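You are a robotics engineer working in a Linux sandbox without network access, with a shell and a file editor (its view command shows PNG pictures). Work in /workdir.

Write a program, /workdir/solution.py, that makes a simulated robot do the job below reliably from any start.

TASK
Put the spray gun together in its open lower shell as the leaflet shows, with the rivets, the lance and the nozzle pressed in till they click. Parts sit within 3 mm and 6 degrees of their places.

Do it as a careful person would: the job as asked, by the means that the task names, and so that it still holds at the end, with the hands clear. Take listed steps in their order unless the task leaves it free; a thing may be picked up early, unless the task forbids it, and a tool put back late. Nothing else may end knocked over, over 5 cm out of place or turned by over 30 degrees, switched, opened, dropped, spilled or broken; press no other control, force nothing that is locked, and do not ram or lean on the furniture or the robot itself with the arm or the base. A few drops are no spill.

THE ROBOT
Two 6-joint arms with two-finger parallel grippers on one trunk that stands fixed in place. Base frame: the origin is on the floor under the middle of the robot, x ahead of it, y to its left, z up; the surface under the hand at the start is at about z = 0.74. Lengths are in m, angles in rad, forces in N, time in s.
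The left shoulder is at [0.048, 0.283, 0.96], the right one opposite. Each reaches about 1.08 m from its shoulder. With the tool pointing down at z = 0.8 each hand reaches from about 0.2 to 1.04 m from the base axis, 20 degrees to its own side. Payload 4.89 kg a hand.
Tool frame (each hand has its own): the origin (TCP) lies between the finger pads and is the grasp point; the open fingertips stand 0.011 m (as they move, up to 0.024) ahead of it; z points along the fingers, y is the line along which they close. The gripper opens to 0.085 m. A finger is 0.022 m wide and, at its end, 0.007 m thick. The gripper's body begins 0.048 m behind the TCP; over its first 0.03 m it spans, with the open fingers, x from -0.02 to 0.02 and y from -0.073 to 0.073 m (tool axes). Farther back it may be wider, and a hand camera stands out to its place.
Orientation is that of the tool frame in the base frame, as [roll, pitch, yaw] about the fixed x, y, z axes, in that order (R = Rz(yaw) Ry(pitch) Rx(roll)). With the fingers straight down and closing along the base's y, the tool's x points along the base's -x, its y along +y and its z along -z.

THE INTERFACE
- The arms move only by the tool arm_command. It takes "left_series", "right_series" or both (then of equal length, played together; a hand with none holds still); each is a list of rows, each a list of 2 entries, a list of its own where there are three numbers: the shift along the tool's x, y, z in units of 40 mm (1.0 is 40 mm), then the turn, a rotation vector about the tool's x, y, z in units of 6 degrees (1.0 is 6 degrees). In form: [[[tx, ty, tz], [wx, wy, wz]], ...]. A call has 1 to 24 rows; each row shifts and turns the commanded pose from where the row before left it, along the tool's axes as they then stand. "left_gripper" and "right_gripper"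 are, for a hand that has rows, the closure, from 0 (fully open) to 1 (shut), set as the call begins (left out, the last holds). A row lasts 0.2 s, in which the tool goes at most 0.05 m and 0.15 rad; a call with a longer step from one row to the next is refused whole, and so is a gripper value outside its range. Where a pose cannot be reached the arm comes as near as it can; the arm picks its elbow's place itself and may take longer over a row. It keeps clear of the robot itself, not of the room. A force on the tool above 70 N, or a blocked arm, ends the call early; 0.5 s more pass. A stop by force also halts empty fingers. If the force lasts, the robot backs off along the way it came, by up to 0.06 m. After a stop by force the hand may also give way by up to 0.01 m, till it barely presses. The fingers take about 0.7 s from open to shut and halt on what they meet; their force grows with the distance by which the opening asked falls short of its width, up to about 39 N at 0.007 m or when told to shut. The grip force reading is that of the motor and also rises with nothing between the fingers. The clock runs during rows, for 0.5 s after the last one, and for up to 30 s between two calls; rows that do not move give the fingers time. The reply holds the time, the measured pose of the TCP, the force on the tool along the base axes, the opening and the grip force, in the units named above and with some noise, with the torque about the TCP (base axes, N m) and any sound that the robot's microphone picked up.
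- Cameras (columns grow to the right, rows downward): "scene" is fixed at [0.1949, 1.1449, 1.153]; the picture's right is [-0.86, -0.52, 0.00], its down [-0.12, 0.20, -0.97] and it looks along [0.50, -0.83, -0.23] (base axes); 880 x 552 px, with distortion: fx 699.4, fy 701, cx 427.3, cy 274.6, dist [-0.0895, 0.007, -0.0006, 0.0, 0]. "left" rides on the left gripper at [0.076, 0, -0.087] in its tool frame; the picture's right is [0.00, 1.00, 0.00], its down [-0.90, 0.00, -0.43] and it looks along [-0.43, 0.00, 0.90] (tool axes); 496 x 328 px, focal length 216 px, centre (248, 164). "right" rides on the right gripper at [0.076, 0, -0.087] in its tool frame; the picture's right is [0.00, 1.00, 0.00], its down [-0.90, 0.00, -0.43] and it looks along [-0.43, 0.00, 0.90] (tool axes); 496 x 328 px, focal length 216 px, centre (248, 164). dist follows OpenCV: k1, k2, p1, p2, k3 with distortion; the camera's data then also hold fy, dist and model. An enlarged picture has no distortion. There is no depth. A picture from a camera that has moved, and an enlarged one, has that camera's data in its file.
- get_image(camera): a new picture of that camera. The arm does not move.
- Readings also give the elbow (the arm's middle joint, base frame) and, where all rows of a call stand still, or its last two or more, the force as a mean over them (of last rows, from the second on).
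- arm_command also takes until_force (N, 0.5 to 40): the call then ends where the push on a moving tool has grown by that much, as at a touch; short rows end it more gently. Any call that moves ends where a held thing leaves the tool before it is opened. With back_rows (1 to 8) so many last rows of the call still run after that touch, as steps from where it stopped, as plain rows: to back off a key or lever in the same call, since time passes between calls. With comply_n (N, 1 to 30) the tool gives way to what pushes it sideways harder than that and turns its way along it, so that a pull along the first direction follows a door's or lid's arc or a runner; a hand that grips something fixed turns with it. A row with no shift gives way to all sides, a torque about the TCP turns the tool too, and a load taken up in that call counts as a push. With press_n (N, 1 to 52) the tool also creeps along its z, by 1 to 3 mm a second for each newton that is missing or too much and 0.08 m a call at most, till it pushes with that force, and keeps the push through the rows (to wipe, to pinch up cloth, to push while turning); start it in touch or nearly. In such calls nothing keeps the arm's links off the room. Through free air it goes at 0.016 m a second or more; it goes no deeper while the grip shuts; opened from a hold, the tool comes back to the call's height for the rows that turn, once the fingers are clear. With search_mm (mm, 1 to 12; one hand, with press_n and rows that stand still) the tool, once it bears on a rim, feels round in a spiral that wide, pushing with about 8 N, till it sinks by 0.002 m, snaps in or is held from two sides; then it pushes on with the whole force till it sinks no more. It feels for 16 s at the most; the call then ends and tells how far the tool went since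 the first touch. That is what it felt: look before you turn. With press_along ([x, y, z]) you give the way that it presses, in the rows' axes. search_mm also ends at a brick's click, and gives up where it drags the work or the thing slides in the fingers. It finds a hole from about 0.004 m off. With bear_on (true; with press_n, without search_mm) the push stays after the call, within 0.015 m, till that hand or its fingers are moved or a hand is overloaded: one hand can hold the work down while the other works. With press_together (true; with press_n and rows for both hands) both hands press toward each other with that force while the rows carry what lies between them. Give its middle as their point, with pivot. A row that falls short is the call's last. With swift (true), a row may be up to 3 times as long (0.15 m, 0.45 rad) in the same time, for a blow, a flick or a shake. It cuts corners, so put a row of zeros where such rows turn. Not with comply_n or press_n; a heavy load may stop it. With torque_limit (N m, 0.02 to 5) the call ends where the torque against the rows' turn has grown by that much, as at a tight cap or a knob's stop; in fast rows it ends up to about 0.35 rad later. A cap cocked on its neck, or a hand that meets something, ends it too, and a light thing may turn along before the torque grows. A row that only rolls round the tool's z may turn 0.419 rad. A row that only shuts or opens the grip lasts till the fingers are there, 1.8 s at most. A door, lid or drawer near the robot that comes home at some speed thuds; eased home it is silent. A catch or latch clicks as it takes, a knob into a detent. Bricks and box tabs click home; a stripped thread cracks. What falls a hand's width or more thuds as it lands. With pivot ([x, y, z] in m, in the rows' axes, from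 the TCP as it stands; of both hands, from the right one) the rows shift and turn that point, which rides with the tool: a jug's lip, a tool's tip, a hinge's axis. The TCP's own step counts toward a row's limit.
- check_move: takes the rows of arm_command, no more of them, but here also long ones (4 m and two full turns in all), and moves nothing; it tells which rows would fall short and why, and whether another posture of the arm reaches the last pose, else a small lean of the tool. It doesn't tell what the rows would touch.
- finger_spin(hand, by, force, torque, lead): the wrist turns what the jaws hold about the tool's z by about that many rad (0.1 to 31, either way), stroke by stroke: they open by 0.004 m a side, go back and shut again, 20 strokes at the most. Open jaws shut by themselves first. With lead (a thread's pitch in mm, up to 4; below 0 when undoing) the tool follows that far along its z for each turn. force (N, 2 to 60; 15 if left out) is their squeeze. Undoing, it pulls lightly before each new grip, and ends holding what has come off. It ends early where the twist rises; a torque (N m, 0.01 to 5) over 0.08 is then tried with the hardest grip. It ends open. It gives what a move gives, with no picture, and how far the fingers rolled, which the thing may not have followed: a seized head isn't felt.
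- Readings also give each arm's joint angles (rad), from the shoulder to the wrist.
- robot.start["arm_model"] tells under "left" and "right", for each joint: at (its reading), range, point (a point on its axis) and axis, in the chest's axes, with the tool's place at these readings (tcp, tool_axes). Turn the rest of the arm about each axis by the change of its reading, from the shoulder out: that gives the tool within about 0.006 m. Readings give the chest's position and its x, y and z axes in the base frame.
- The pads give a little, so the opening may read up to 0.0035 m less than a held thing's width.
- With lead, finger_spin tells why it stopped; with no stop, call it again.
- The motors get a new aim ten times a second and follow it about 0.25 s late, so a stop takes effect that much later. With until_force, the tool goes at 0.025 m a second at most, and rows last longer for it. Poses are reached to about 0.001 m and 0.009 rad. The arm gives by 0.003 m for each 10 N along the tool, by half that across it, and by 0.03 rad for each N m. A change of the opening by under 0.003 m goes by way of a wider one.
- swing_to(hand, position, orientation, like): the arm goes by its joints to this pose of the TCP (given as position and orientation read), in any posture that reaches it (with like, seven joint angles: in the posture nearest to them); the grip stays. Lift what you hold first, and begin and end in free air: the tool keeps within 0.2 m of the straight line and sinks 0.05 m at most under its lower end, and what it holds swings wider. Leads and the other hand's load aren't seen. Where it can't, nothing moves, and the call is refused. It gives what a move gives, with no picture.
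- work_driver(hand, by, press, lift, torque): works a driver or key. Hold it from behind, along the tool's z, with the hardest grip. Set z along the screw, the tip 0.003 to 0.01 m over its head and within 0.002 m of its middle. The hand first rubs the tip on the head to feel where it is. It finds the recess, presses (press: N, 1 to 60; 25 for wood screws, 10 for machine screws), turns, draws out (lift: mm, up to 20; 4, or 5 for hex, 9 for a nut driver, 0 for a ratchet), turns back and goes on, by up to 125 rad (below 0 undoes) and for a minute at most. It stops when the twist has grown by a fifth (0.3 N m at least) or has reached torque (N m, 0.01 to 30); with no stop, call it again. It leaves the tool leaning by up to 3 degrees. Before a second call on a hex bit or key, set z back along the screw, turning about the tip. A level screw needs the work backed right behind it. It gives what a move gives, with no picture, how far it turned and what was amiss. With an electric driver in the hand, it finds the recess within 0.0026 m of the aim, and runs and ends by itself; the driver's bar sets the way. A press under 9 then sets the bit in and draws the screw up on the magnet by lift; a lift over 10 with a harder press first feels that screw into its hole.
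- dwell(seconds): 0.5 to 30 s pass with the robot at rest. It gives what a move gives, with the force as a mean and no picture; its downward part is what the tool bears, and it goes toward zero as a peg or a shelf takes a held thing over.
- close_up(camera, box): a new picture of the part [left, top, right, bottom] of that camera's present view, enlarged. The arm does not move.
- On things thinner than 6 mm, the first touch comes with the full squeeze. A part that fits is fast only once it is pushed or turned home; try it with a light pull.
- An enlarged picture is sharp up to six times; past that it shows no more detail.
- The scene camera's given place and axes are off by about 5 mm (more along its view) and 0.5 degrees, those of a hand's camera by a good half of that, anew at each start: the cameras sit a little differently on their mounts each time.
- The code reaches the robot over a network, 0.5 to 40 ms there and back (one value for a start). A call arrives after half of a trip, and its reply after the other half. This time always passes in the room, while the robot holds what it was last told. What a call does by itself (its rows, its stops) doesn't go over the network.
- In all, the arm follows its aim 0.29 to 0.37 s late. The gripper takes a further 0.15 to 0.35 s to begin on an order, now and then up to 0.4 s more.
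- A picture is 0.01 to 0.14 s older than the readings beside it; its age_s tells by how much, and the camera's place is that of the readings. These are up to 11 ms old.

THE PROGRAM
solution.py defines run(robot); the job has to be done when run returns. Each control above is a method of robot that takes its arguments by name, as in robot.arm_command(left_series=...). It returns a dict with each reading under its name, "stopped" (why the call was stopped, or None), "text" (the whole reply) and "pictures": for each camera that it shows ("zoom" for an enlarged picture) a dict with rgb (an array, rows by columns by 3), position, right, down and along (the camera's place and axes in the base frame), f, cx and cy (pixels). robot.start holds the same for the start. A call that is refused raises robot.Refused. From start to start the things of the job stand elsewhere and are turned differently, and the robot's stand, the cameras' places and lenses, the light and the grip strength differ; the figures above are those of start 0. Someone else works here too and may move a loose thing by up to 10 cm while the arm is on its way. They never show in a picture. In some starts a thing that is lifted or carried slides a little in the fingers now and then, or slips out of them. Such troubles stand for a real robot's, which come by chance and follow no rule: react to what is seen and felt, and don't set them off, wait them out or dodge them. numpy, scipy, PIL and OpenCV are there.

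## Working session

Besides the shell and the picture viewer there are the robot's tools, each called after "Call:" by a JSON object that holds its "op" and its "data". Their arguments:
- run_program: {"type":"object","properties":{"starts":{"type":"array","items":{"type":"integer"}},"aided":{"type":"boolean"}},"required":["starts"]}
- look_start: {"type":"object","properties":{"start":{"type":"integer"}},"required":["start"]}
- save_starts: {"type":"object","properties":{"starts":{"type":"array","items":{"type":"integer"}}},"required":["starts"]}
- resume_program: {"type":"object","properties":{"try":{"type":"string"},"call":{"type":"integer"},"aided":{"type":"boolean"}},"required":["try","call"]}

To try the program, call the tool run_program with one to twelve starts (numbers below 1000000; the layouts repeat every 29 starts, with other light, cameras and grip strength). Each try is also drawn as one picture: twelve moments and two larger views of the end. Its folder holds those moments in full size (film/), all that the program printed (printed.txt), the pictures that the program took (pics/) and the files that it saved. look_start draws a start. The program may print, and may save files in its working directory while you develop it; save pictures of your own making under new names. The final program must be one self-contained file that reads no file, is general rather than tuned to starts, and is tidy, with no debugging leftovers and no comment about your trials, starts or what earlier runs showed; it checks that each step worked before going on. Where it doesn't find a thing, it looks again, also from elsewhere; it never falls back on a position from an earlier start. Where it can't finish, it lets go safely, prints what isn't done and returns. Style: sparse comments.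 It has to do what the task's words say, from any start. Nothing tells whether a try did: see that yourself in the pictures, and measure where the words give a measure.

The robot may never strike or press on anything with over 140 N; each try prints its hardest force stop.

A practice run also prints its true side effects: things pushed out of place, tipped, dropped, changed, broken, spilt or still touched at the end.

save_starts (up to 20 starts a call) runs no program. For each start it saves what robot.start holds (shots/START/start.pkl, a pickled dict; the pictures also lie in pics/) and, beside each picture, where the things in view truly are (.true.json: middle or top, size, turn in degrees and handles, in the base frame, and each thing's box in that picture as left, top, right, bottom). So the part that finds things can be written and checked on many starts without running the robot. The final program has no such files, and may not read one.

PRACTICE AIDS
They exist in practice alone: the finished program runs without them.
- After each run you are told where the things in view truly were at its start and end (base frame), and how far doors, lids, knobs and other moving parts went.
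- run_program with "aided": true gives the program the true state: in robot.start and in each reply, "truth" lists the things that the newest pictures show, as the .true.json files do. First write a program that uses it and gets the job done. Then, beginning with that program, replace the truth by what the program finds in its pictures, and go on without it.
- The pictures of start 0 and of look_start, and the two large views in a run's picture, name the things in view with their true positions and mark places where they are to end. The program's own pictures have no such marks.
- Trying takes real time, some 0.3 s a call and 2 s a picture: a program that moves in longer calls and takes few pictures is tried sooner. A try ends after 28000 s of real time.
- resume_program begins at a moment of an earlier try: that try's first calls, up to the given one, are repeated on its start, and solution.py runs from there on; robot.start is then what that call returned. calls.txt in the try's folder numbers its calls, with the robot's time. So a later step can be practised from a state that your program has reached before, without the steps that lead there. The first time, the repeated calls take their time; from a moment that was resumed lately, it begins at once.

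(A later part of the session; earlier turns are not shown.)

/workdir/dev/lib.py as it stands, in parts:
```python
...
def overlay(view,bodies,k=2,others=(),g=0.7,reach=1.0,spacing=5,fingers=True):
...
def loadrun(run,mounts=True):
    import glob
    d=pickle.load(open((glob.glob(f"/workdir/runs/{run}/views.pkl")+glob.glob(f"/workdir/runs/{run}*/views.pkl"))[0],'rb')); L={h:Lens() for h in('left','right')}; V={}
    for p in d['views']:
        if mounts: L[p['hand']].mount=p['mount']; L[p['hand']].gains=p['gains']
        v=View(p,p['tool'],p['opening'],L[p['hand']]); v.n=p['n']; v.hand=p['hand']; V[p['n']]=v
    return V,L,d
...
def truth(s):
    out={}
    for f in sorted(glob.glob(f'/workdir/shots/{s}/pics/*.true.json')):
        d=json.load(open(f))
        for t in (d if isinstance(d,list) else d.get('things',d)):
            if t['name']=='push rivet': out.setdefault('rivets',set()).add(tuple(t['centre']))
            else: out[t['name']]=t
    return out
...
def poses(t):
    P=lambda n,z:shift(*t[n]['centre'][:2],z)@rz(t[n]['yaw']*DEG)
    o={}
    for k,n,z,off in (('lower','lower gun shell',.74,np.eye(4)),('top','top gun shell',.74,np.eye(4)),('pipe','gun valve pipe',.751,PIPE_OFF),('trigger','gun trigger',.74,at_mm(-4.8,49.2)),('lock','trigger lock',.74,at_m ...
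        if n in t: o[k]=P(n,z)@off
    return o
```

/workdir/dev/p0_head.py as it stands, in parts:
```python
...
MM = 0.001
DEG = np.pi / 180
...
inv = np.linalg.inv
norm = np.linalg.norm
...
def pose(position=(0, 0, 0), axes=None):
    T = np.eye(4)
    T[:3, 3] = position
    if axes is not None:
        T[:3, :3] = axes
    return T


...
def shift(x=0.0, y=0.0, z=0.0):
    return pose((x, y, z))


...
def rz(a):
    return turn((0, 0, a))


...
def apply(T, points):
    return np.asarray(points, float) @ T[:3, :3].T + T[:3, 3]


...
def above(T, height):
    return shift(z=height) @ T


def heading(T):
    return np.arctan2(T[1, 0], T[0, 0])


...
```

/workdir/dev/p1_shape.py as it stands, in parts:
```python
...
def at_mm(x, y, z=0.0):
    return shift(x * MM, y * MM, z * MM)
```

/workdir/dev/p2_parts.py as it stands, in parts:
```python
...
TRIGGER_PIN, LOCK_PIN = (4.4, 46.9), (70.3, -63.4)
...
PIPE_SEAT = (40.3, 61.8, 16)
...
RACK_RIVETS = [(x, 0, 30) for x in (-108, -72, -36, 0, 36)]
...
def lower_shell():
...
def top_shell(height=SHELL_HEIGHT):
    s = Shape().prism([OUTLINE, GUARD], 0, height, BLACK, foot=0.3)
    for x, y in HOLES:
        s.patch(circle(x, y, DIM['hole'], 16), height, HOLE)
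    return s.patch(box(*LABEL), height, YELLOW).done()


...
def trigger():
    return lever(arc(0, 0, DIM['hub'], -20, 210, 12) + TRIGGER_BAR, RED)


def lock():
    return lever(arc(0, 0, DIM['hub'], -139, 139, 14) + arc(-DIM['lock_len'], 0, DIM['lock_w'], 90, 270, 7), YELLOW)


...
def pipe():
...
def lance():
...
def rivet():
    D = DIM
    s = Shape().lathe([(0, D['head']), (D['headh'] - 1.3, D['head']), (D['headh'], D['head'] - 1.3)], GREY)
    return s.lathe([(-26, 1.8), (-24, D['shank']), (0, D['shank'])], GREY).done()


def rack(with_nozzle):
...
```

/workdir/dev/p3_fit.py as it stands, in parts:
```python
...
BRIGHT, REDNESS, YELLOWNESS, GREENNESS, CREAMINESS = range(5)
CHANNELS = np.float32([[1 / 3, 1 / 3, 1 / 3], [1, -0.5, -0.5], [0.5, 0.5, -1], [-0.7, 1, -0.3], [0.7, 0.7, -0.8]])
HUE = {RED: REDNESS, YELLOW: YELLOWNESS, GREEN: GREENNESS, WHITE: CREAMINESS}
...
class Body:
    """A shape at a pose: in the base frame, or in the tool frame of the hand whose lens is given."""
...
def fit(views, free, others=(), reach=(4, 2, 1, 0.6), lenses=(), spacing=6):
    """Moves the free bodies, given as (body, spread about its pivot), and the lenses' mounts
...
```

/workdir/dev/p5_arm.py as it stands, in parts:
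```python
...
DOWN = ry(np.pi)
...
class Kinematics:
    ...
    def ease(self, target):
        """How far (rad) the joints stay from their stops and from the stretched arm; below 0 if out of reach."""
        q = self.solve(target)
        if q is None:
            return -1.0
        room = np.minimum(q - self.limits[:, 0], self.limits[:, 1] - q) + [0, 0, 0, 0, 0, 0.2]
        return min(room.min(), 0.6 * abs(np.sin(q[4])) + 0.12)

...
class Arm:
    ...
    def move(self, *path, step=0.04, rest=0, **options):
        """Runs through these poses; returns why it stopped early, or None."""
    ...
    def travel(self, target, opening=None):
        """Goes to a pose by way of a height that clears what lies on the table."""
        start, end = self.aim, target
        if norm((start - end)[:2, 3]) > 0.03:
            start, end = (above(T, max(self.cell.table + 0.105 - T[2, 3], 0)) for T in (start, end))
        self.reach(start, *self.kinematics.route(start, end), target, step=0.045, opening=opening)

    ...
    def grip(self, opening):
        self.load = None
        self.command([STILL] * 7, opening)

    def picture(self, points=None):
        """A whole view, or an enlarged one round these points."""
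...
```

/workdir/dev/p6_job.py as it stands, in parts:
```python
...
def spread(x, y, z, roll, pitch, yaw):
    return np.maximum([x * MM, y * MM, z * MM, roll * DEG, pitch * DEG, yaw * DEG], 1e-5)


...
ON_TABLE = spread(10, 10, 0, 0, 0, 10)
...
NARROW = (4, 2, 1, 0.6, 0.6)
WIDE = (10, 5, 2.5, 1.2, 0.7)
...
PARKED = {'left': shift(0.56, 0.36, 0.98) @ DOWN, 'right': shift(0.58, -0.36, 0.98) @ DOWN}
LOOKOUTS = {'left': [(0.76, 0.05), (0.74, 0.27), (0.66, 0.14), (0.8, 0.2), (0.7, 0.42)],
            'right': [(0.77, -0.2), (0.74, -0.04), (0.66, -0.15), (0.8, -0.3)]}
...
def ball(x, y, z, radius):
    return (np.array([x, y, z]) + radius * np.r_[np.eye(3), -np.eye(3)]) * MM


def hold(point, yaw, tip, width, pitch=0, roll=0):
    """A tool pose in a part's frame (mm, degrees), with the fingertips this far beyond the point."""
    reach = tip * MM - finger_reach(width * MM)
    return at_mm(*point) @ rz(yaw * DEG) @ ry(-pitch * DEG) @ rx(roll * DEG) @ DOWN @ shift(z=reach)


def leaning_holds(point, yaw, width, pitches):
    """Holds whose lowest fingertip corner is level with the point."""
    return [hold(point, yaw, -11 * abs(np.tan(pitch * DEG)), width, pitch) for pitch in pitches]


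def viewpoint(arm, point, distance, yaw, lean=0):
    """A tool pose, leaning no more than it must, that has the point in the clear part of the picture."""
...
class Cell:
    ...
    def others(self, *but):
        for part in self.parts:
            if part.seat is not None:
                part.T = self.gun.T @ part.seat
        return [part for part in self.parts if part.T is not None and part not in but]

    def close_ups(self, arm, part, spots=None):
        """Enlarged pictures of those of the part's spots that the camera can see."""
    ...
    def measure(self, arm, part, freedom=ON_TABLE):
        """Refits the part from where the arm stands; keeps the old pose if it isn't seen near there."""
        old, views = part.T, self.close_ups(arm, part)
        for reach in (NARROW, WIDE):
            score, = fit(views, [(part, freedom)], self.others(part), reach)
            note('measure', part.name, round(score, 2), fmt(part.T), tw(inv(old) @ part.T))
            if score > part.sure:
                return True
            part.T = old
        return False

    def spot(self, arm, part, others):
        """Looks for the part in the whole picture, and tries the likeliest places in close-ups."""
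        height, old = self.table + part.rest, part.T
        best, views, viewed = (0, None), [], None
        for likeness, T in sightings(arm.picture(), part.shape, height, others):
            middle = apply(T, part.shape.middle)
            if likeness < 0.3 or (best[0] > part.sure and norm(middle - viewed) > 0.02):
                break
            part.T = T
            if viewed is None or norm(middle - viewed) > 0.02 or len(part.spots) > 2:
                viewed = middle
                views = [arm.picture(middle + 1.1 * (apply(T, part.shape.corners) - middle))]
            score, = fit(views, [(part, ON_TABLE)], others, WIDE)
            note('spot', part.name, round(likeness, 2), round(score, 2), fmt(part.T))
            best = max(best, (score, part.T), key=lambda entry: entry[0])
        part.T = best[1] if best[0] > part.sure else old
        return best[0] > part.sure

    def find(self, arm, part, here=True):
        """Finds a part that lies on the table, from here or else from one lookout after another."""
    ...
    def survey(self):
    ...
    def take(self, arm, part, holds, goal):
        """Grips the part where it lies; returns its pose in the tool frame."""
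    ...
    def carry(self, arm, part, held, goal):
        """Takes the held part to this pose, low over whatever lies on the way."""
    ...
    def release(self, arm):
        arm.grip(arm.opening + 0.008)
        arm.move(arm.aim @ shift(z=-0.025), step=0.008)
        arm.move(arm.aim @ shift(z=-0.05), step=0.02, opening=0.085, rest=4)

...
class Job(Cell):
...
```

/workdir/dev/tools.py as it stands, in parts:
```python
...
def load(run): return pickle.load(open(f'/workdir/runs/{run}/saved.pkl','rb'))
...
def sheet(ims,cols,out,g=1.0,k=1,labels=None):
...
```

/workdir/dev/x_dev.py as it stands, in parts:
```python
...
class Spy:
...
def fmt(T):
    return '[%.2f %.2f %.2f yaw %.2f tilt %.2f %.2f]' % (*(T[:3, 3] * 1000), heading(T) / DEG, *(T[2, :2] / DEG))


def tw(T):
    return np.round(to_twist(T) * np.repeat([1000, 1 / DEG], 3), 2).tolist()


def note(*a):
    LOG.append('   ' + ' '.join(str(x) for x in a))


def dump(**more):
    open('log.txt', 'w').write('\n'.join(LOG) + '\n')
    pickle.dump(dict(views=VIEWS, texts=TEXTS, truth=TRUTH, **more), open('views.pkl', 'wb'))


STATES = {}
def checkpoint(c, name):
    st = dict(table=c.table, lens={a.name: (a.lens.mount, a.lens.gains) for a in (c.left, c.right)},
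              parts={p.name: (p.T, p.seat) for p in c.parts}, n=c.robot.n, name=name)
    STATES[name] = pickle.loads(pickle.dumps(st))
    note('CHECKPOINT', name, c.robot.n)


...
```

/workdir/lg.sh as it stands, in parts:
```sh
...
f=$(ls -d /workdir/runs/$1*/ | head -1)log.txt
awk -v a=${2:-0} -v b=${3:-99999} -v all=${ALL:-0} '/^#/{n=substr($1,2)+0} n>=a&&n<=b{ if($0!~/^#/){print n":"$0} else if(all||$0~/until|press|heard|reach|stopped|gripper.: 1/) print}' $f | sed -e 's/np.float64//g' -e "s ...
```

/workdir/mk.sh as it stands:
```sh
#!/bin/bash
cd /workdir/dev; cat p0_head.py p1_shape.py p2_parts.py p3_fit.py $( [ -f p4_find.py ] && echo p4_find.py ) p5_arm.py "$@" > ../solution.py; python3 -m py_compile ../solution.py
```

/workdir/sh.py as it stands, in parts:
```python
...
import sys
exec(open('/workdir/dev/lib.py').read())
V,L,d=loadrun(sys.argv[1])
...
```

View /workdir/pics/s1.png

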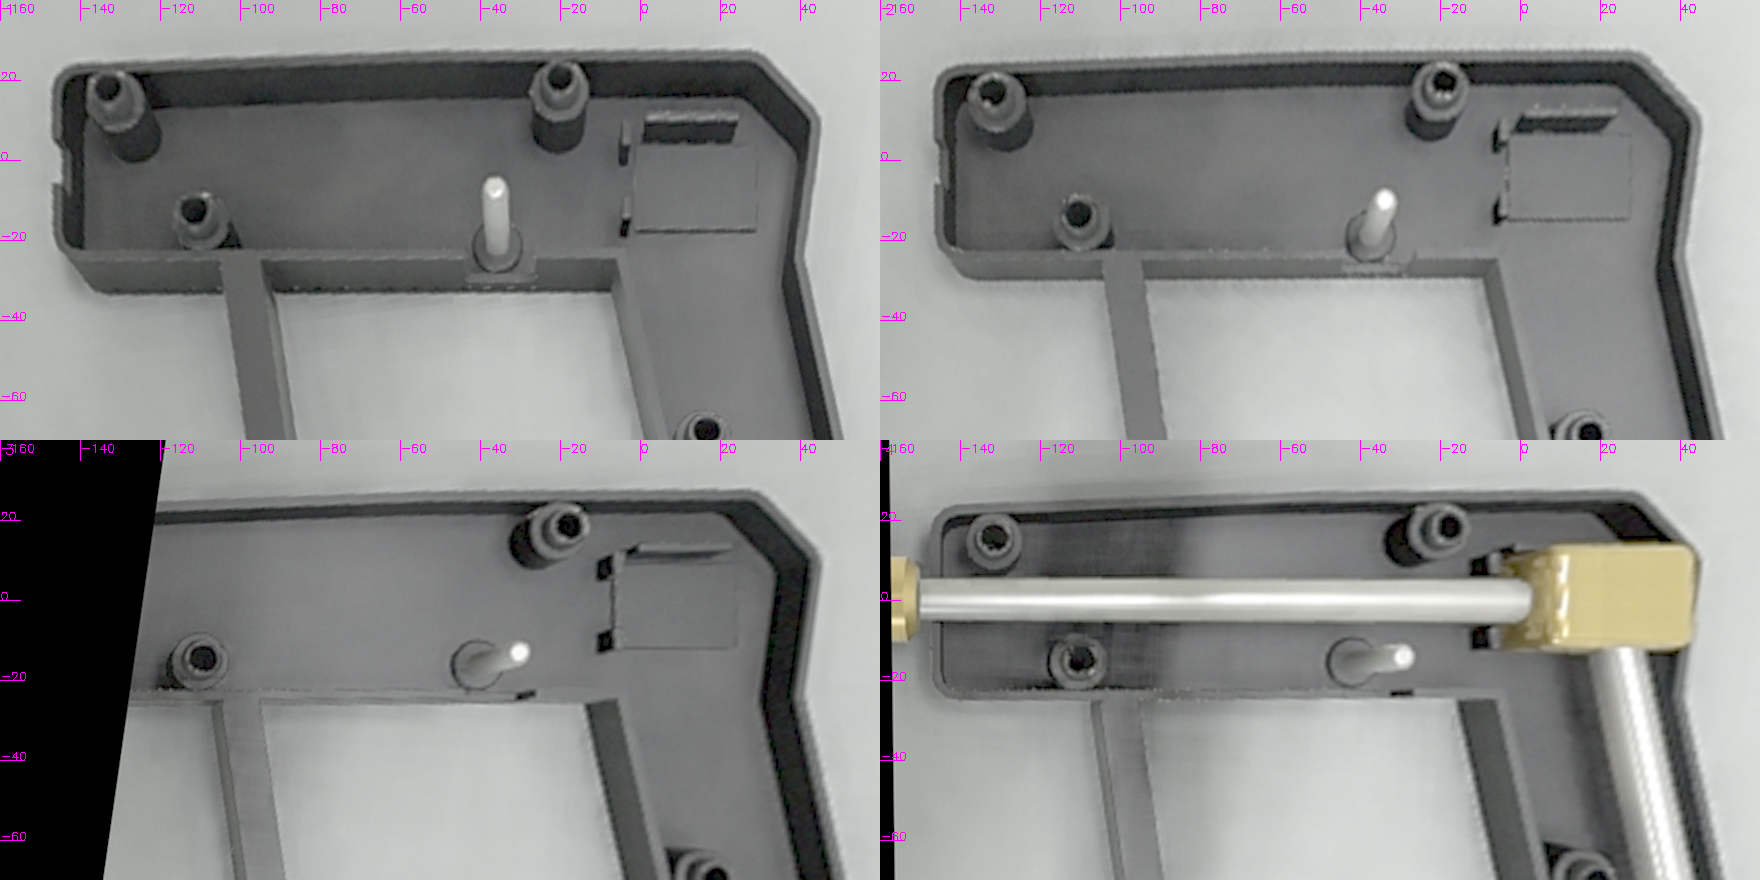

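```bash
cd /workdir && cat > dev/e11.py <<'E'


def inhand(c, arm, part, held, tag):
    r = c.latest = c.robot.dwell(seconds=1.5)
    part.T, part.pivot = arm.tool @ held, inv(held)
    views = [arm.picture()] + c.close_ups(arm, part)
    s, = fit(views, [(part, spread(5, 5, 5, 10, 10, 5))], c.others(part), (15,) + WIDE)
    part.pivot = np.eye(4)
    R = part.T[:3, :3].T
    print(tag, 'score %.2f' % s, 'tilt', np.round(part.T[2, :2] / DEG, 1), 'F', r['left_ft_force'][2], 'M', np.round(R @ r['left_moment'], 2), 'w %.1f g %.0f' % (arm.opening * 1000, r['left_gripper_force']))


def run(robot):
    c = Job(Spy(robot))
    c.survey()
    checkpoint(c, 'survey')
    arm, part = c.left, c.pipe
    tests = [('barrel58 r8', 10, hold((-58, 0, 0), 0, 6, 10, roll=8)), ('block v', 23, hold((3, 0, 1), 0, 0, 23)),
             ('block p+25', 23, leaning_holds((19, 0, 1), 0, 23, (25,))[0]), ('barrel16', 10, hold((-16, 0, 0), 0, 7, 10)),
             ('barrel58', 10, hold((-58, 0, 0), 0, 7, 10)), ('block v', 23, hold((3, 0, 1), 0, 0, 23))]
    for tag, width, grasp in tests:
        try:
            part.width = width * MM
            held = c.take(arm, part, [grasp], part.T)
            home, T0 = arm.aim, part.T
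            print(tag, 'tool z', np.round((inv(T0) @ home)[:3, 2], 2))
            arm.move(above(home, 0.035), step=0.005)
            inhand(c, arm, part, held, '  lifted')
            arm.move(shift(0, 0.03) @ above(home, 0.05), above(home, 0.035), shift(0, 0.03) @ above(home, 0.05), above(home, 0.035), step=0.015)
            inhand(c, arm, part, held, '  moved ')
            arm.move(home, step=0.005, until_force=5)
            part.T = T0
            c.release(arm)
        except Mishap as e:
            print(tag, e)
            arm.load = None
            arm.grip(0.04)
            c.find(arm, part, here=False)
    dump(states=STATES)
E
./mk.sh p6_job.py x_dev.py e11.py
```

```text
(no output)
```

Call:
{"op": "run_program", "data": {"starts": [5,7]}}

```text
start 5: the program ran to its end; ended at 209 s after 169 calls; force stops 0; side effects: none; picture: runs/023_start5/film.png
truly, at the start (base frame, m): lower gun shell middle [0.878, 0.014, 0.754], turned -96.0 degrees; gun valve pipe middle [0.837, 0.303, 0.751], turned 126.0 degrees; gun trigger middle [0.725, 0.221, 0.75], turned -66.0 degrees; trigger lock middle [0.685, 0.395, 0.75], turned -83.0 degrees; top gun shell middle [0.746, -0.269, 0.748], turned -98.0 degrees; push rivet middle [0.93, -0.137, 0.76], turned 180.0 degrees; push rivet middle [0.93, -0.173, 0.76], turned 180.0 degrees; push rivet middle [0.93, -0.209, 0.76], turned 180.0 degrees; push rivet middle [0.93, -0.245, 0.76], turned 180.0 degrees; push rivet middle [0.93, -0.281, 0.76], turned 180.0 degrees; short lance middle [0.722, 0.03, 0.751], turned 17.0 degrees; lance nozzle middle [0.93, -0.338, 0.773], turned -167.0 degrees; black lead middle [0.693, -0.436, 0.743]; black plug middle [0.78, -0.415, 0.746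], turned -90.0 degrees; black plug middle [0.78, -0.457, 0.746], turned -90.0 degrees; red lead middle [0.697, -0.53, 0.743]
truly, at the end (base frame, m): lower gun shell middle [0.878, 0.014, 0.754], turned -96.0 degrees; gun valve pipe middle [0.838, 0.3, 0.751], turned 128.0 degrees; gun trigger middle [0.725, 0.221, 0.75], turned -66.0 degrees; trigger lock middle [0.685, 0.395, 0.75], turned -83.0 degrees; top gun shell middle [0.746, -0.269, 0.748], turned -98.0 degrees; push rivet middle [0.93, -0.137, 0.76], turned 180.0 degrees; push rivet middle [0.93, -0.173, 0.76], turned 180.0 degrees; push rivet middle [0.93, -0.209, 0.76], turned 180.0 degrees; push rivet middle [0.93, -0.245, 0.76], turned 180.0 degrees; push rivet middle [0.93, -0.281, 0.76], turned 180.0 degrees; short lance middle [0.722, 0.03, 0.751], turned 17.0 degrees; lance nozzle middle [0.93, -0.338, 0.773], turned -167.0 degrees; black lead middle [0.693, -0.436, 0.743]; black plug middle [0.78, -0.415, 0.746], turned -90.0 degrees; red lead middle [0.697, -0.53, 0.743]; black plug middle [0.78, -0.457, 0.746], turned -90.0 degrees
barrel58 r8 tool z [-0.    0.14 -0.99]
  lifted score 0.37 tilt [-1.1  2.5] F -1.3 M [0.02 0.06 0.04] w 9.9 g 23
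  moved  score 0.35 tilt [-3.5 -3.6] F -1.6 M [-0.07 -0.   -0.02] w 9.9 g 22
block v tool z [-0.  0. -1.]
  lifted score 0.82 tilt [1.2 0.6] F -2.7 M [ 0.11 -0.03 -0.02] w 24.0 g 23
  moved  score 0.82 tilt [1.3 0.7] F -2.7 M [ 0.09 -0.06 -0.  ] w 24.0 g 23
block p+25 tool z [ 0.42  0.   -0.91]
  lifted score 0.87 tilt [0. 0.] F -2.0 M [ 0.14 -0.06 -0.  ] w 24.2 g 23
  moved  score 0.85 tilt [ 0.1 -0.4] F -2.1 M [ 0.08 -0.07 -0.01] w 24.2 g 23
barrel16 tool z [ 0.  0. -1.]
  lifted score 0.07 tilt [ 1.3 -1.3] F -1.9 M [-0.04 -0.03 -0.06] w 9.9 g 23
  moved  score 0.15 tilt [4.4 3.6] F -1.9 M [-0.07 -0.07 -0.01] w 9.9 g 23
barrel58 tool z [-0.  0. -1.]
  lifted score 0.24 tilt [-0.1 -3.7] F -1.4 M [-0.02  0.03  0.03] w 9.7 g 23
  moved  score 0.29 tilt [-1.3 -1.4] F -1.0 M [-0.11 -0.03 -0.04] w 9.7 g 23
block v tool z [-0. -0. -1.]
block v the left hand lost what it held

start 7: the program ran to its end; ended at 220 s after 179 calls; force stops 0; side effects: none; picture: runs/023_start7/film.png
truly, at the start (base frame, m): lower gun shell middle [0.838, 0.026, 0.754], turned -85.0 degrees; gun valve pipe middle [0.786, 0.331, 0.751], turned 86.0 degrees; gun trigger middle [0.702, 0.197, 0.75], turned -60.0 degrees; trigger lock middle [0.704, 0.338, 0.75], turned -77.0 degrees; top gun shell middle [0.774, -0.234, 0.748], turned -82.0 degrees; push rivet middle [0.93, -0.137, 0.76], turned 180.0 degrees; push rivet middle [0.93, -0.173, 0.76], turned 180.0 degrees; push rivet middle [0.93, -0.209, 0.76], turned 180.0 degrees; push rivet middle [0.93, -0.245, 0.76], turned 180.0 degrees; push rivet middle [0.93, -0.281, 0.76], turned 180.0 degrees; short lance middle [0.685, 0.033, 0.751], turned 3.0 degrees; lance nozzle middle [0.93, -0.338, 0.773],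 turned -167.0 degrees; black lead middle [0.693, -0.436, 0.743]; black plug middle [0.78, -0.415, 0.746], turned -90.0 degrees; black plug middle [0.78, -0.457, 0.746], turned -90.0 degrees; red lead middle [0.697, -0.53, 0.743]
truly, at the end (base frame, m): lower gun shell middle [0.838, 0.026, 0.754], turned -85.0 degrees; gun valve pipe middle [0.789, 0.336, 0.751], turned 86.0 degrees; gun trigger middle [0.702, 0.197, 0.75], turned -60.0 degrees; trigger lock middle [0.704, 0.338, 0.75], turned -77.0 degrees; top gun shell middle [0.774, -0.234, 0.748], turned -82.0 degrees; push rivet middle [0.93, -0.137, 0.76], turned 180.0 degrees; push rivet middle [0.93, -0.173, 0.76], turned 180.0 degrees; push rivet middle [0.93, -0.209, 0.76], turned 180.0 degrees; push rivet middle [0.93, -0.245, 0.76], turned 180.0 degrees; push rivet middle [0.93, -0.281, 0.76], turned 180.0 degrees; short lance middle [0.685, 0.033, 0.751], turned 3.0 degrees; lance nozzle middle [0.93, -0.338, 0.773], turned -167.0 degrees; black lead middle [0.693, -0.436, 0.743]; black plug middle [0.78, -0.415, 0.746], turned -90.0 degrees; red lead middle [0.697, -0.53, 0.743]; black plug middle [0.78, -0.457, 0.746], turned -90.0 degrees
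barrel58 r8 tool z [-0.    0.14 -0.99]
  lifted score 0.33 tilt [-3.3  6.6] F -2.5 M [0.05 0.04 0.02] w 10.2 g 26
  moved  score 0.50 tilt [-5.3  7.9] F -2.2 M [-0.04  0.01 -0.04] w 10.2 g 26
barrel58 r8 the left hand lost what it held
block v tool z [-0. -0. -1.]
  lifted score 0.83 tilt [0.7 0.2] F -2.7 M [ 0.12 -0.07 -0.  ] w 24.0 g 26
  moved  score 0.82 tilt [0.9 0.2] F -3.7 M [ 0.07 -0.05 -0.03] w 24.0 g 26
block p+25 tool z [ 0.42  0.   -0.91]
  lifted score 0.86 tilt [0.1 0. ] F -2.6 M [ 0.04 -0.07  0.  ] w 24.1 g 26
  moved  score 0.88 tilt [-0.3 -0.1] F -2.1 M [ 0.08 -0.09 -0.01] w 24.1 g 26
barrel16 tool z [ 0.  0. -1.]
  lifted score 0.12 tilt [ 1.4 -5.4] F -2.7 M [ 0.05 -0.03 -0.05] w 9.7 g 26
  moved  score 0.15 tilt [2.9 1.3] F -1.7 M [ 0.02 -0.07 -0.03] w 9.7 g 26
barrel58 tool z [ 0.  0. -1.]
  lifted score 0.22 tilt [-1.8  0.1] F -2.4 M [0.   0.05 0.01] w 9.8 g 26
  moved  score 0.28 tilt [-3.5 -0.6] F -2.1 M [-0.04  0.03 -0.02] w 9.8 g 26
block v tool z [ 0. -0. -1.]
  lifted score 0.82 tilt [ 0.6 -0.2] F -2.8 M [ 0.11 -0.06 -0.04] w 24.4 g 26
  moved  score 0.82 tilt [ 0.6 -0.1] F -2.3 M [ 0.1  -0.03  0.01] w 24.4 g 26
```

```bash
cd /workdir && cat > /tmp/b.py <<'E'
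exec(open('/workdir/dev/lib.py').read()); exec(open('/workdir/dev/p5_arm.py').read()); exec(open('/workdir/dev/p6_job.py').read())
S=dict(lower=lower_shell(),top=top_shell(),pipe=pipe(),trigger=trigger(),lock=lock(),lance=lance())
col=dict(lower=(0,0,0),top=(120,120,120),pipe=(200,160,0),trigger=(255,0,0),lock=(200,200,0),lance=(0,0,255))
im=np.full((560,1200,3),255,np.uint8)
def px(p): return np.int32(np.c_[(0.65-p[:,1])*1000,(1.08-p[:,0])*1000])
for s in range(29):
    st=pickle.load(open(f'/workdir/shots/{s}/start.pkl','rb')); K=Kinematics(st,'left'); P=poses(truth(s))
    for k,T in P.items():
        for u,v in px(apply(T,S[k].dots[::2])): im[v,u]=col[k]
    seat=P['lower']@at_mm(*PIPE_SEAT)
    r=[K.ease(above(seat@leaning_holds((19,0,1),0,23,(p,))[0],0.04)) for p in (25,35)]
    r2=[K.ease(above(P['pipe']@leaning_holds((19,0,1),0,23,(p,))[0],0.04)) for p in (25,)]
    print(s,np.round(P['lower'][:2,3],2),round(heading(P['lower'])/DEG),np.round(r,2),np.round(r2,2),end=' | ' if s%2==0 else '\n')
for x in (0.57,0.7,0.8,0.9,1.0): cv2.putText(im,str(x),(0,int((1.08-x)*1000)),0,0.4,(255,0,255)); cv2.line(im,(0,int((1.08-x)*1000)),(1200,int((1.08-x)*1000)),(255,200,255))
for y in np.arange(-0.5,0.65,0.1): cv2.putText(im,'%.1f'%y,(int((0.65-y)*1000),10),0,0.4,(255,0,255))
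cv2.imwrite('/workdir/pics/s1.png',im[...,::-1])
print()
for yaw in (-90,-70,-45):
  for y in (0.03,0.07):
    print(yaw,y,[(x,round(K.ease(above(shift(x,y,.74)@rz(yaw*DEG)@at_mm(*PIPE_SEAT)@leaning_holds((19,0,1),0,23,(25,))[0],0.04)),2)) for x in (0.76,0.78,0.8,0.82,0.84,0.86,0.88)])
E
python3 /tmp/b.py | sed 's/np.float64//g'
```

```text
0 [0.85 0.01] -90 [0.15 0.41] [0.67] | 1 [0.82 0.02] -102 [0.43 0.52] [0.67]
2 [0.82 0.03] -93 [0.53 0.61] [0.67] | 3 [0.9  0.01] -92 [-1. -1.] [0.66]
4 [0.82 0.03] -95 [0.51 0.61] [0.66] | 5 [0.88 0.01] -96 [-1. -1.] [0.67]
6 [0.88 0.03] -93 [-1. -1.] [0.67] | 7 [0.84 0.03] -85 [0.45 0.62] [0.67]
8 [0.85 0.01] -90 [0.15 0.42] [0.67] | 9 [0.84 0.04] -93 [0.41 0.54] [0.66]
10 [0.87 0.05] -106 [-1. -1.] [0.67] | 11 [0.86 0.04] -92 [-1.    0.28] [0.66]
12 [0.85 0.03] -87 [0.32 0.52] [0.67] | 13 [0.84 0.02] -83 [0.47 0.62] [0.67]
14 [0.89 0.02] -78 [-1.    0.16] [0.67] | 15 [0.87 0.02] -100 [-1. -1.] [0.66]
16 [0.86 0.04] -82 [0.32 0.54] [0.66] | 17 [0.84 0.01] -82 [0.47 0.62] [0.67]
18 [0.8  0.02] -84 [0.67 0.62] [0.66] | 19 [0.84 0.01] -87 [0.31 0.52] [0.67]
20 [0.82 0.01] -82 [0.57 0.62] [0.67] | 21 [0.83 0.02] -78 [0.58 0.63] [0.66]
22 [0.84 0.01] -89 [0.3 0.5] [0.66] | 23 [0.84 0.04] -77 [0.53 0.63] [0.66]
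24 [0.81 0.01] -92 [0.57 0.62] [0.67] | 25 [0.88 0.04] -96 [-1. -1.] [0.67]
26 [0.84 0.05] -95 [0.34 0.47] [0.67] | 27 [0.85 0.02] -84 [0.29 0.51] [0.64]
28 [0.86 0.06] -79 [0.39 0.6 ] [0.67] | 
-90 0.03 [(0.76, (0.67)), (0.78, (0.67)), (0.8, (0.67)), (0.82, (0.56)), (0.84, (0.38)), (0.86, -1.0), (0.88, -1.0)]
-90 0.07 [(0.76, (0.67)), (0.78, (0.67)), (0.8, (0.67)), (0.82, (0.67)), (0.84, (0.52)), (0.86, (0.32)), (0.88, -1.0)]
-70 0.03 [(0.76, (0.68)), (0.78, (0.68)), (0.8, (0.68)), (0.82, (0.68)), (0.84, (0.63)), (0.86, (0.47)), (0.88, (0.22))]
-70 0.07 [(0.76, (0.68)), (0.78, (0.68)), (0.8, (0.68)), (0.82, (0.68)), (0.84, (0.68)), (0.86, (0.59)), (0.88, (0.41))]
-45 0.03 [(0.76, (0.71)), (0.78, (0.7)), (0.8, (0.7)), (0.82, (0.7)), (0.84, (0.7)), (0.86, (0.7)), (0.88, (0.59))]
-45 0.07 [(0.76, (0.7)), (0.78, (0.7)), (0.8, (0.7)), (0.82, (0.7)), (0.84, (0.7)), (0.86, (0.7)), (0.88, (0.69))]
```

View /workdir/pics/s1.png

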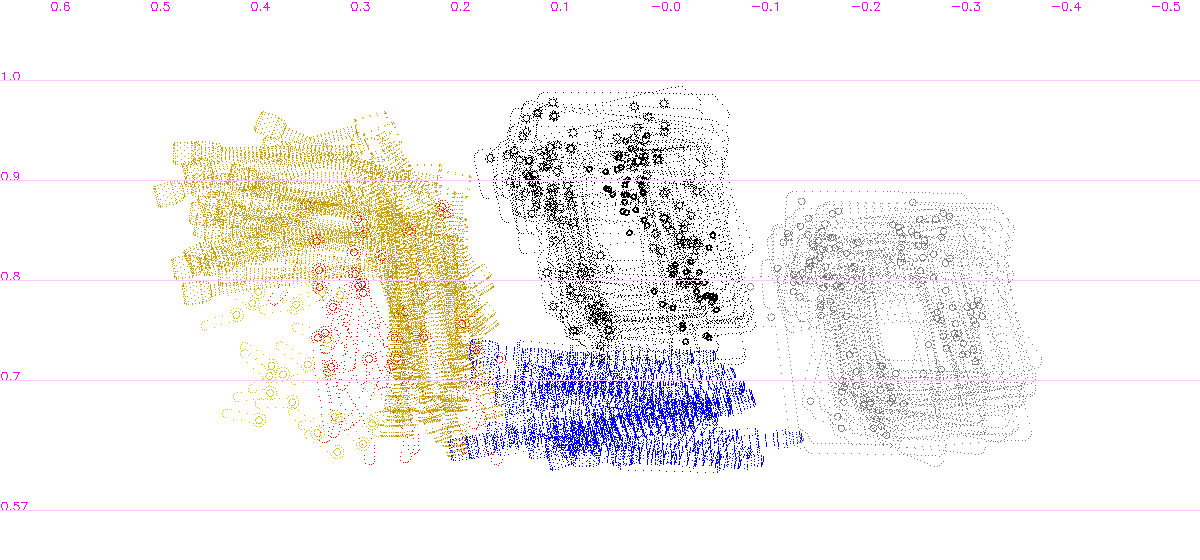

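```bash
cd /workdir && grep -n "measure rivet\|sight rivet\|seated rivet" runs/022_start2/log.txt | cut -c1-130; cat > /tmp/a.py <<'E'
exec(open('/workdir/dev/lib.py').read())
import re
V,L,d=loadrun('022_start2'); st=d['states']['turn_gun']
L['right'].mount=st['lens']['right'][0]
rk=Body(rack(False),st['parts']['rivet rack'][0])
n=0; ims=[]; seen=set()
for l in open('/workdir/runs/022_start2/log.txt'):
    if l[0]=='#': n=int(l[1:].split()[0])
    m=re.match(r'\s+measure rivet (\d)',l)
    if m and m[1] not in seen:
        seen.add(m[1]); r=Body(rivet(),st['parts']['rivet '+m[1]][0])
        ims.append(overlay(V[n+1],[r],k=1,others=[rk],g=1))
tl.sheet(ims,3,'s1.png',1,1,[1,2,3,4,5])
E
python3 /tmp/a.py
```

```text
12:   measure rivet rack 0.8 [929.84 -249.26 739.93 yaw -89.93 tilt 0.00 0.00] [0.86, 2.82, -0.0, -0.0, 0.0, -0.11]
189:   measure rivet 1 0.29 [929.33 -137.20 769.93 yaw 0.00 tilt -0.00 -0.00] [-0.38, 4.06, 0.0, -0.0, 0.0, 0.0]
190:   measure rivet 1 0.49 [929.86 -137.05 769.93 yaw 0.01 tilt -0.00 -0.00] [0.15, 4.21, -0.0, -0.0, 0.0, 0.01]
200:   sight rivet 1 [0.92 0.88] in hand [-0.05, 0.04, -0.64, 0.12, 0.44, -0.02] host [0.57, -0.42, 0.0, 0.0, 0.0, -0.06]
208:   seated rivet 1 [0.87 0.95] [-0.11, 0.07, 0.0, 0.0, -0.0, -0.0] 0.1
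218:   measure rivet 2 0.17 [928.36 -174.17 769.93 yaw 0.18 tilt 0.00 -0.00] [-1.39, 3.09, -0.0, -0.0, -0.0, 0.18]
219:   measure rivet 2 0.46 [930.07 -173.12 769.93 yaw -0.13 tilt 0.00 -0.00] [0.31, 4.14, 0.0, -0.0, -0.0, -0.13]
230:   sight rivet 2 [0.74 0.88] in hand [-0.08, -0.14, -0.34, 0.46, 0.48, -0.05] host [0.22, -0.19, -0.0, 0.0, 0.0, 0.17]
238:   seated rivet 2 [0.91 0.95] [-0.29, -0.09, -0.0, 0.0, -0.0, 0.16] 0.3
248:   measure rivet 3 0.06 [929.36 -211.45 769.93 yaw -0.07 tilt 0.00 -0.00] [-0.44, 1.8, -0.0, -0.0, -0.0, -0.07]
249:   measure rivet 3 0.31 [929.45 -208.91 769.93 yaw 0.08 tilt -0.00 0.00] [-0.34, 4.35, 0.0, 0.0, 0.0, 0.08]
295:   measure rivet 4 0.1 [929.88 -248.53 769.93 yaw -0.01 tilt 0.00 -0.00] [0.04, 0.72, 0.0, -0.0, -0.0, -0.01]
296:   measure rivet 4 0.22 [929.86 -245.23 769.93 yaw -0.10 tilt -0.00 -0.00] [0.02, 4.03, 0.0, -0.0, 0.0, -0.1]
342:   measure rivet 5 0.33 [929.92 -281.20 769.93 yaw -0.05 tilt -0.00 -0.00] [0.03, 4.06, 0.0, -0.0, 0.0, -0.05]
343:   measure rivet 5 0.35 [929.91 -281.20 769.93 yaw -0.15 tilt -0.00 -0.00] [0.03, 4.06, 0.0, -0.0, 0.0, -0.15]
```

View /workdir/pics/s1.png

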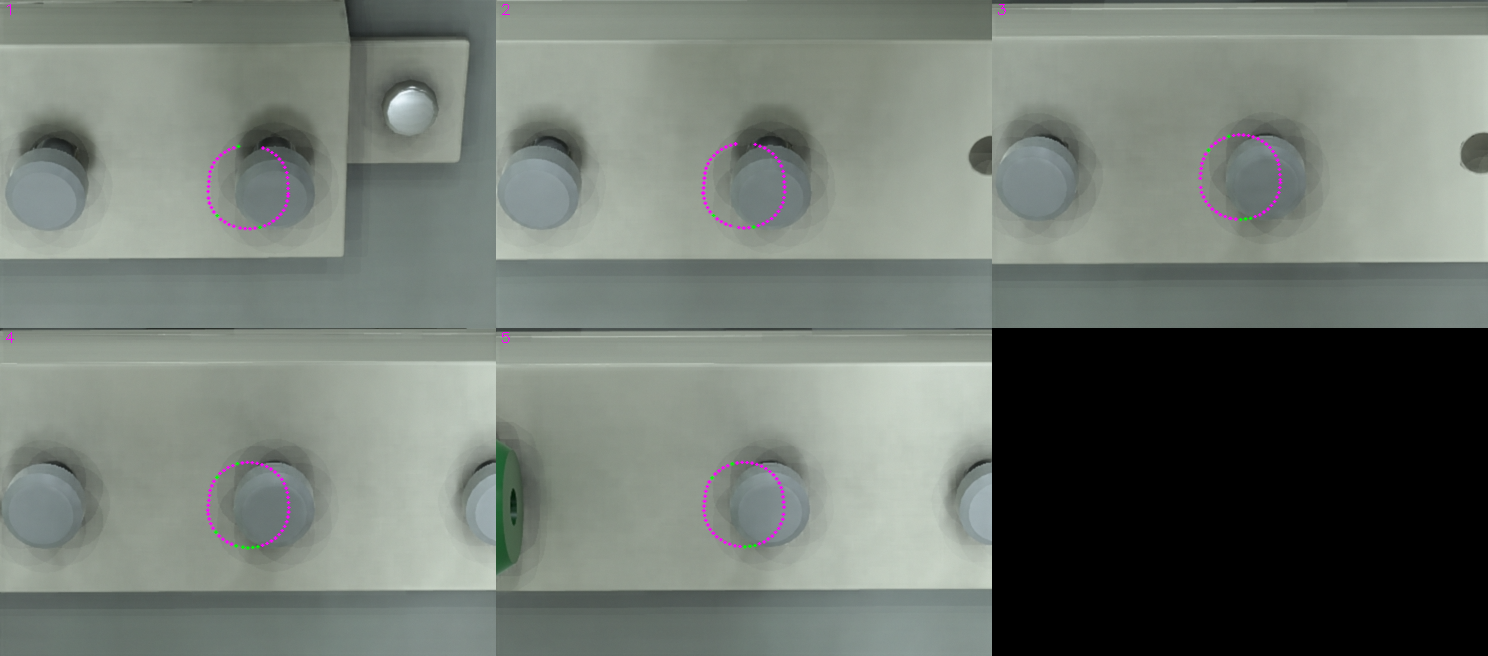

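```bash
cd /workdir && cat > /tmp/a.py <<'E'
exec(open('/workdir/dev/lib.py').read())
exec(open('/workdir/dev/p6_job.py').read().split('PARKED')[0])
import re
cases=[]
for run in ('022_start2','022_start23','021_start1','021_start3','021_start14'):
    V,L,d=loadrun(run); st=d['states']['turn_gun']
    L['right'].mount=st['lens']['right'][0]
    rk=Body(rack(False),shift(.93,-.245,st['table'])@rz(-90*DEG))
    n=0; seen=set()
    for l in open(f'/workdir/runs/{run}/log.txt'):
        if l[0]=='#': n=int(l[1:].split()[0])
        m=re.match(r'\s+measure rivet (\d)',l)
        if m and m[1] not in seen:
            seen.add(m[1]); cases.append((V[n+1],rk,int(m[1])-1))
for ch in ([0.7,0.7,-0.8],[0.5,0.5,-1],[1,1,-2],[1.5,0.5,-2],[1.6,0.6,-1.9],[2,0,-2],[2,1,-3]):
    CHANNELS[CREAMINESS]=ch; out=[]; err=[]; fake=[]
    for v,rk,k in cases:
        T=pose(apply(rk.T,np.array(RACK_RIVETS[k])*MM))
        r=Body(rivet(),T@at_mm(1.5,-2)); out.append(fit([v],[(r,ON_TABLE)],[rk],NARROW)[0]); err.append(norm((r.T-T)[:2,3])*1000)
        r=Body(rivet(),T@at_mm(0,-18)); fake.append(fit([v],[(r,ON_TABLE)],[rk],NARROW)[0])
    print(ch,np.round(out,2),'err %.2f %.2f'%(np.mean(err),max(err)),'fake %.2f'%max(fake))
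E
python3 /tmp/a.py
```

```text
[0.7, 0.7, -0.8] [0.49 0.46 0.27 0.24 0.33 0.71 0.65 0.34 0.47 0.41 0.62 0.65 0.54 0.63] err 0.37 0.62 fake 0.00
[0.5, 0.5, -1] [0.   0.   0.   0.   0.06 0.   0.   0.   0.02 0.08 0.15 0.   0.   0.  ] err 0.35 0.62 fake 0.00
[1, 1, -2] [0.6  0.54 0.49 0.51 0.65 0.56 0.59 0.71 0.69 0.78 0.62 0.61 0.65 0.54] err 0.35 0.62 fake 0.00
[1.5, 0.5, -2] [0.6  0.54 0.65 0.65 0.69 0.58 0.59 0.76 0.76 0.82 0.7  0.63 0.65 0.54] err 0.35 0.62 fake 0.00
[1.6, 0.6, -1.9] [0.6  0.5  0.45 0.49 0.53 0.73 0.63 0.54 0.59 0.65 0.72 0.65 0.59 0.61] err 0.35 0.62 fake 0.00
[2, 0, -2] [0.64 0.63 0.69 0.65 0.73 0.76 0.63 0.78 0.82 0.84 0.72 0.67 0.65 0.57] err 0.35 0.62 fake 0.00
[2, 1, -3] [0.67 0.61 0.76 0.76 0.8  0.82 0.74 0.86 0.86 0.84 0.72 0.78 0.74 0.67] err 0.35 0.62 fake 0.00
```

```bash
cd /workdir && sed -i 's/\[0.7, 0.7, -0.8\]\])/[2.2, 1, -2.9]])/' dev/p3_fit.py && python3 - <<'E'
p='dev/p6_job.py'; s=open(p).read()
a=s.index("        old, views = part.T, self.close_ups(arm, part)\n"); b=s.index("    def spot(")
s=s[:a]+'''        old, views, fits = part.T, self.close_ups(arm, part), []
        for reach in (NARROW, WIDE):
            fits.append((*fit(views, [(part, freedom)], self.others(part), reach), part.T))
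            part.T = old
        score, T = max(fits, key=lambda entry: entry[0])
        note('measure', part.name, [round(f[0], 2) for f in fits], fmt(T), tw(inv(old) @ T))
        if score > part.sure:
            part.T = T
        return score > part.sure

'''+s[b:]
open(p,'w').write(s)
E
cat > dev/e12.py <<'E'


def drop(c, arm, part, holds, to, z):
    held = c.take(arm, part, holds, part.T)
    goal = pose((*to, z), part.T[:3, :3])
    c.carry(arm, part, held, goal)
    arm.load = None
    arm.move(shift(-0.09, 0.02) @ arm.aim, step=0.015, opening=arm.opening + 0.006)
    arm.move(above(arm.aim, 0.08), opening=0.085)
    part.T = None


def looks(c, arm, names):
    T = []
    for x, y in LOOKOUTS[arm.name][:2]:
        arm.travel(shift(x, y, c.table + 0.26) @ DOWN)
        arm.picture()
        T += c.robot.get_image(camera=arm.name)['truth']
    seen = {tuple(t['centre']): t for t in T if t['name'] in names}
    for p, t in seen.items():
        if abs(p[0] - 0.93) < 0.002 and p[2] > 0.758:
            continue
        p = np.array(p)
        for yaw, lean in ((25, 0), (-35, 20)):
            arm.travel(viewpoint(arm, p, 0.2, yaw, lean))
            n = arm.picture().n
            arm.picture(p + ball(0, 0, 0, 70 if 'gun' in t['name'] else 30))
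        print(n, t['name'], t['centre'], t['size'], t['yaw'])


def run(robot):
    c = Job(Spy(robot))
    c.survey()
    checkpoint(c, 'survey')
    try:
        R = [hold((0, 0, 3), 0, 4, 12.6, pitch) for pitch in (0, 8, 15, 22)]
        top = apply(c.top.T, (-0.02, 0.06, 0))
        for k, to, z in ((0, (0.92, -0.08), 0.785), (1, top[:2] + (0.035, 0), 0.80), (2, (0.975, -0.2), 0.80), (3, (0.80, -0.10), 0.80)):
            drop(c, c.right, c.rivets[k], R, to, z)
        drop(c, c.right, c.nozzle, [hold((-10.5, 0, 0), 180, 6, 21.9)], (0.925, -0.33), 0.795)
        looks(c, c.right, ('push rivet', 'lance nozzle'))
        c.right.travel(PARKED['right'])
        drop(c, c.left, c.lock, leaning_holds((-20, 0, 11), 180, 8.9, (0, -10, -20)), (0.72, 0.42), 0.76)
        pin = apply(c.gun.T, np.array((*TRIGGER_PIN, 0)) * MM)
        drop(c, c.left, c.trigger, leaning_holds((4.8, -45, 11), 100.9, 10.6, (0, 10, 18, 25)), pin[:2] + (0.02, 0.03), 0.775)
        looks(c, c.left, ('gun trigger', 'trigger lock'))
    except Exception as e:
        print('trouble', repr(e))
    dump(states=STATES)
E
./mk.sh p6_job.py x_dev.py e12.py
```

```text
(no output)
```

Call:
{"op": "run_program", "data": {"starts": [2,3], "aided": true}}

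```text
start 2: the program ran to its end; ended at 57 s after 59 calls; force stops 0; side effects: none; picture: runs/024_start2/film.png
truly, at the start (base frame, m): lower gun shell middle [0.822, 0.034, 0.754], turned -93.0 degrees; gun valve pipe middle [0.754, 0.344, 0.751], turned 97.0 degrees; gun trigger middle [0.818, 0.19, 0.75], turned -80.0 degrees; trigger lock middle [0.677, 0.373, 0.75], turned -88.0 degrees; top gun shell middle [0.723, -0.236, 0.748], turned -95.0 degrees; push rivet middle [0.93, -0.137, 0.76], turned 180.0 degrees; push rivet middle [0.93, -0.173, 0.76], turned 180.0 degrees; push rivet middle [0.93, -0.209, 0.76], turned 180.0 degrees; push rivet middle [0.93, -0.245, 0.76], turned 180.0 degrees; push rivet middle [0.93, -0.281, 0.76], turned 180.0 degrees; short lance middle [0.67, 0.059, 0.751], turned 6.0 degrees; lance nozzle middle [0.93, -0.338, 0.773], turned -167.0 degrees; black lead middle [0.693, -0.436, 0.743]; black plug middle [0.78, -0.415, 0.746], turned -90.0 degrees; black plug middle [0.78, -0.457, 0.746], turned -90.0 degrees; red plug middle [0.784, -0.509, 0.746], turned -90.0 degrees
truly, at the end (base frame, m): lower gun shell middle [0.822, 0.034, 0.754], turned -93.0 degrees; gun valve pipe middle [0.754, 0.344, 0.751], turned 97.0 degrees; gun trigger middle [0.818, 0.19, 0.75], turned -80.0 degrees; trigger lock middle [0.677, 0.373, 0.75], turned -88.0 degrees; top gun shell middle [0.723, -0.236, 0.748], turned -95.0 degrees; push rivet middle [0.93, -0.137, 0.76], turned 180.0 degrees; push rivet middle [0.93, -0.173, 0.76], turned 180.0 degrees; push rivet middle [0.93, -0.209, 0.76], turned 180.0 degrees; push rivet middle [0.93, -0.245, 0.76], turned 180.0 degrees; push rivet middle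 [0.93, -0.281, 0.76], turned 180.0 degrees; short lance middle [0.67, 0.059, 0.751], turned 6.0 degrees; lance nozzle middle [0.93, -0.338, 0.773], turned -167.0 degrees; spray gun leaflet middle [1.095, -0.012, 0.873], turned -79.0 degrees; black plug middle [0.78, -0.415, 0.746], turned -90.0 degrees; black plug middle [0.78, -0.457, 0.746], turned -90.0 degrees; black lead middle [0.693, -0.436, 0.743]
trouble Mishap('the rivet 1 is not where it was')

start 3: the program ran to its end; ended at 102 s after 76 calls; force stops 0; side effects: gn rivet2 is still touched; picture: runs/024_start3/film.png
truly, at the start (base frame, m): lower gun shell middle [0.898, 0.009, 0.754], turned -92.0 degrees; gun valve pipe middle [0.818, 0.294, 0.751], turned 106.0 degrees; gun trigger middle [0.824, 0.259, 0.75], turned -54.0 degrees; trigger lock middle [0.636, 0.326, 0.75], turned -121.0 degrees; top gun shell middle [0.722, -0.269, 0.748], turned -86.0 degrees; push rivet middle [0.93, -0.137, 0.76], turned 180.0 degrees; push rivet middle [0.93, -0.173, 0.76], turned 180.0 degrees; push rivet middle [0.93, -0.209, 0.76], turned 180.0 degrees; push rivet middle [0.93, -0.245, 0.76], turned 180.0 degrees; push rivet middle [0.93, -0.281, 0.76], turned 180.0 degrees; short lance middle [0.667, 0.013, 0.751], turned -14.0 degrees; lance nozzle middle [0.93, -0.338, 0.773], turned -167.0 degrees; black lead middle [0.693, -0.436, 0.743]; black plug middle [0.78, -0.415, 0.746], turned -90.0 degrees; black plug middle [0.78, -0.457, 0.746], turned -90.0 degrees; red lead middle [0.697, -0.53, 0.743]
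truly, at the end (base frame, m): lower gun shell middle [0.898, 0.009, 0.754], turned -92.0 degrees; gun valve pipe middle [0.818, 0.294, 0.751], turned 106.0 degrees; gun trigger middle [0.824, 0.259, 0.75], turned -54.0 degrees; trigger lock middle [0.636, 0.326, 0.75], turned -121.0 degrees; top gun shell middle [0.722, -0.269, 0.748], turned -86.0 degrees; push rivet middle [0.898, -0.07, 0.748], turned -97.0 degrees; push rivet middle [0.828, -0.259, 0.745], turned 34.0 degrees; push rivet middle [0.953, -0.205, 0.798], turned 180.0 degrees; push rivet middle [0.93, -0.245, 0.76], turned 180.0 degrees; push rivet middle [0.93, -0.281, 0.76], turned 180.0 degrees; short lance middle [0.667, 0.013, 0.751], turned -14.0 degrees; lance nozzle middle [0.93, -0.338, 0.773], turned -167.0 degrees; black plug middle [0.78, -0.415, 0.746], turned -90.0 degrees; black plug middle [0.78, -0.457, 0.746], turned -90.0 degrees; red plug middle [0.784, -0.509, 0.746], turned -90.0 degrees; black lead middle [0.693, -0.436, 0.743]
trouble Mishap('the right hand did not arrive')
```

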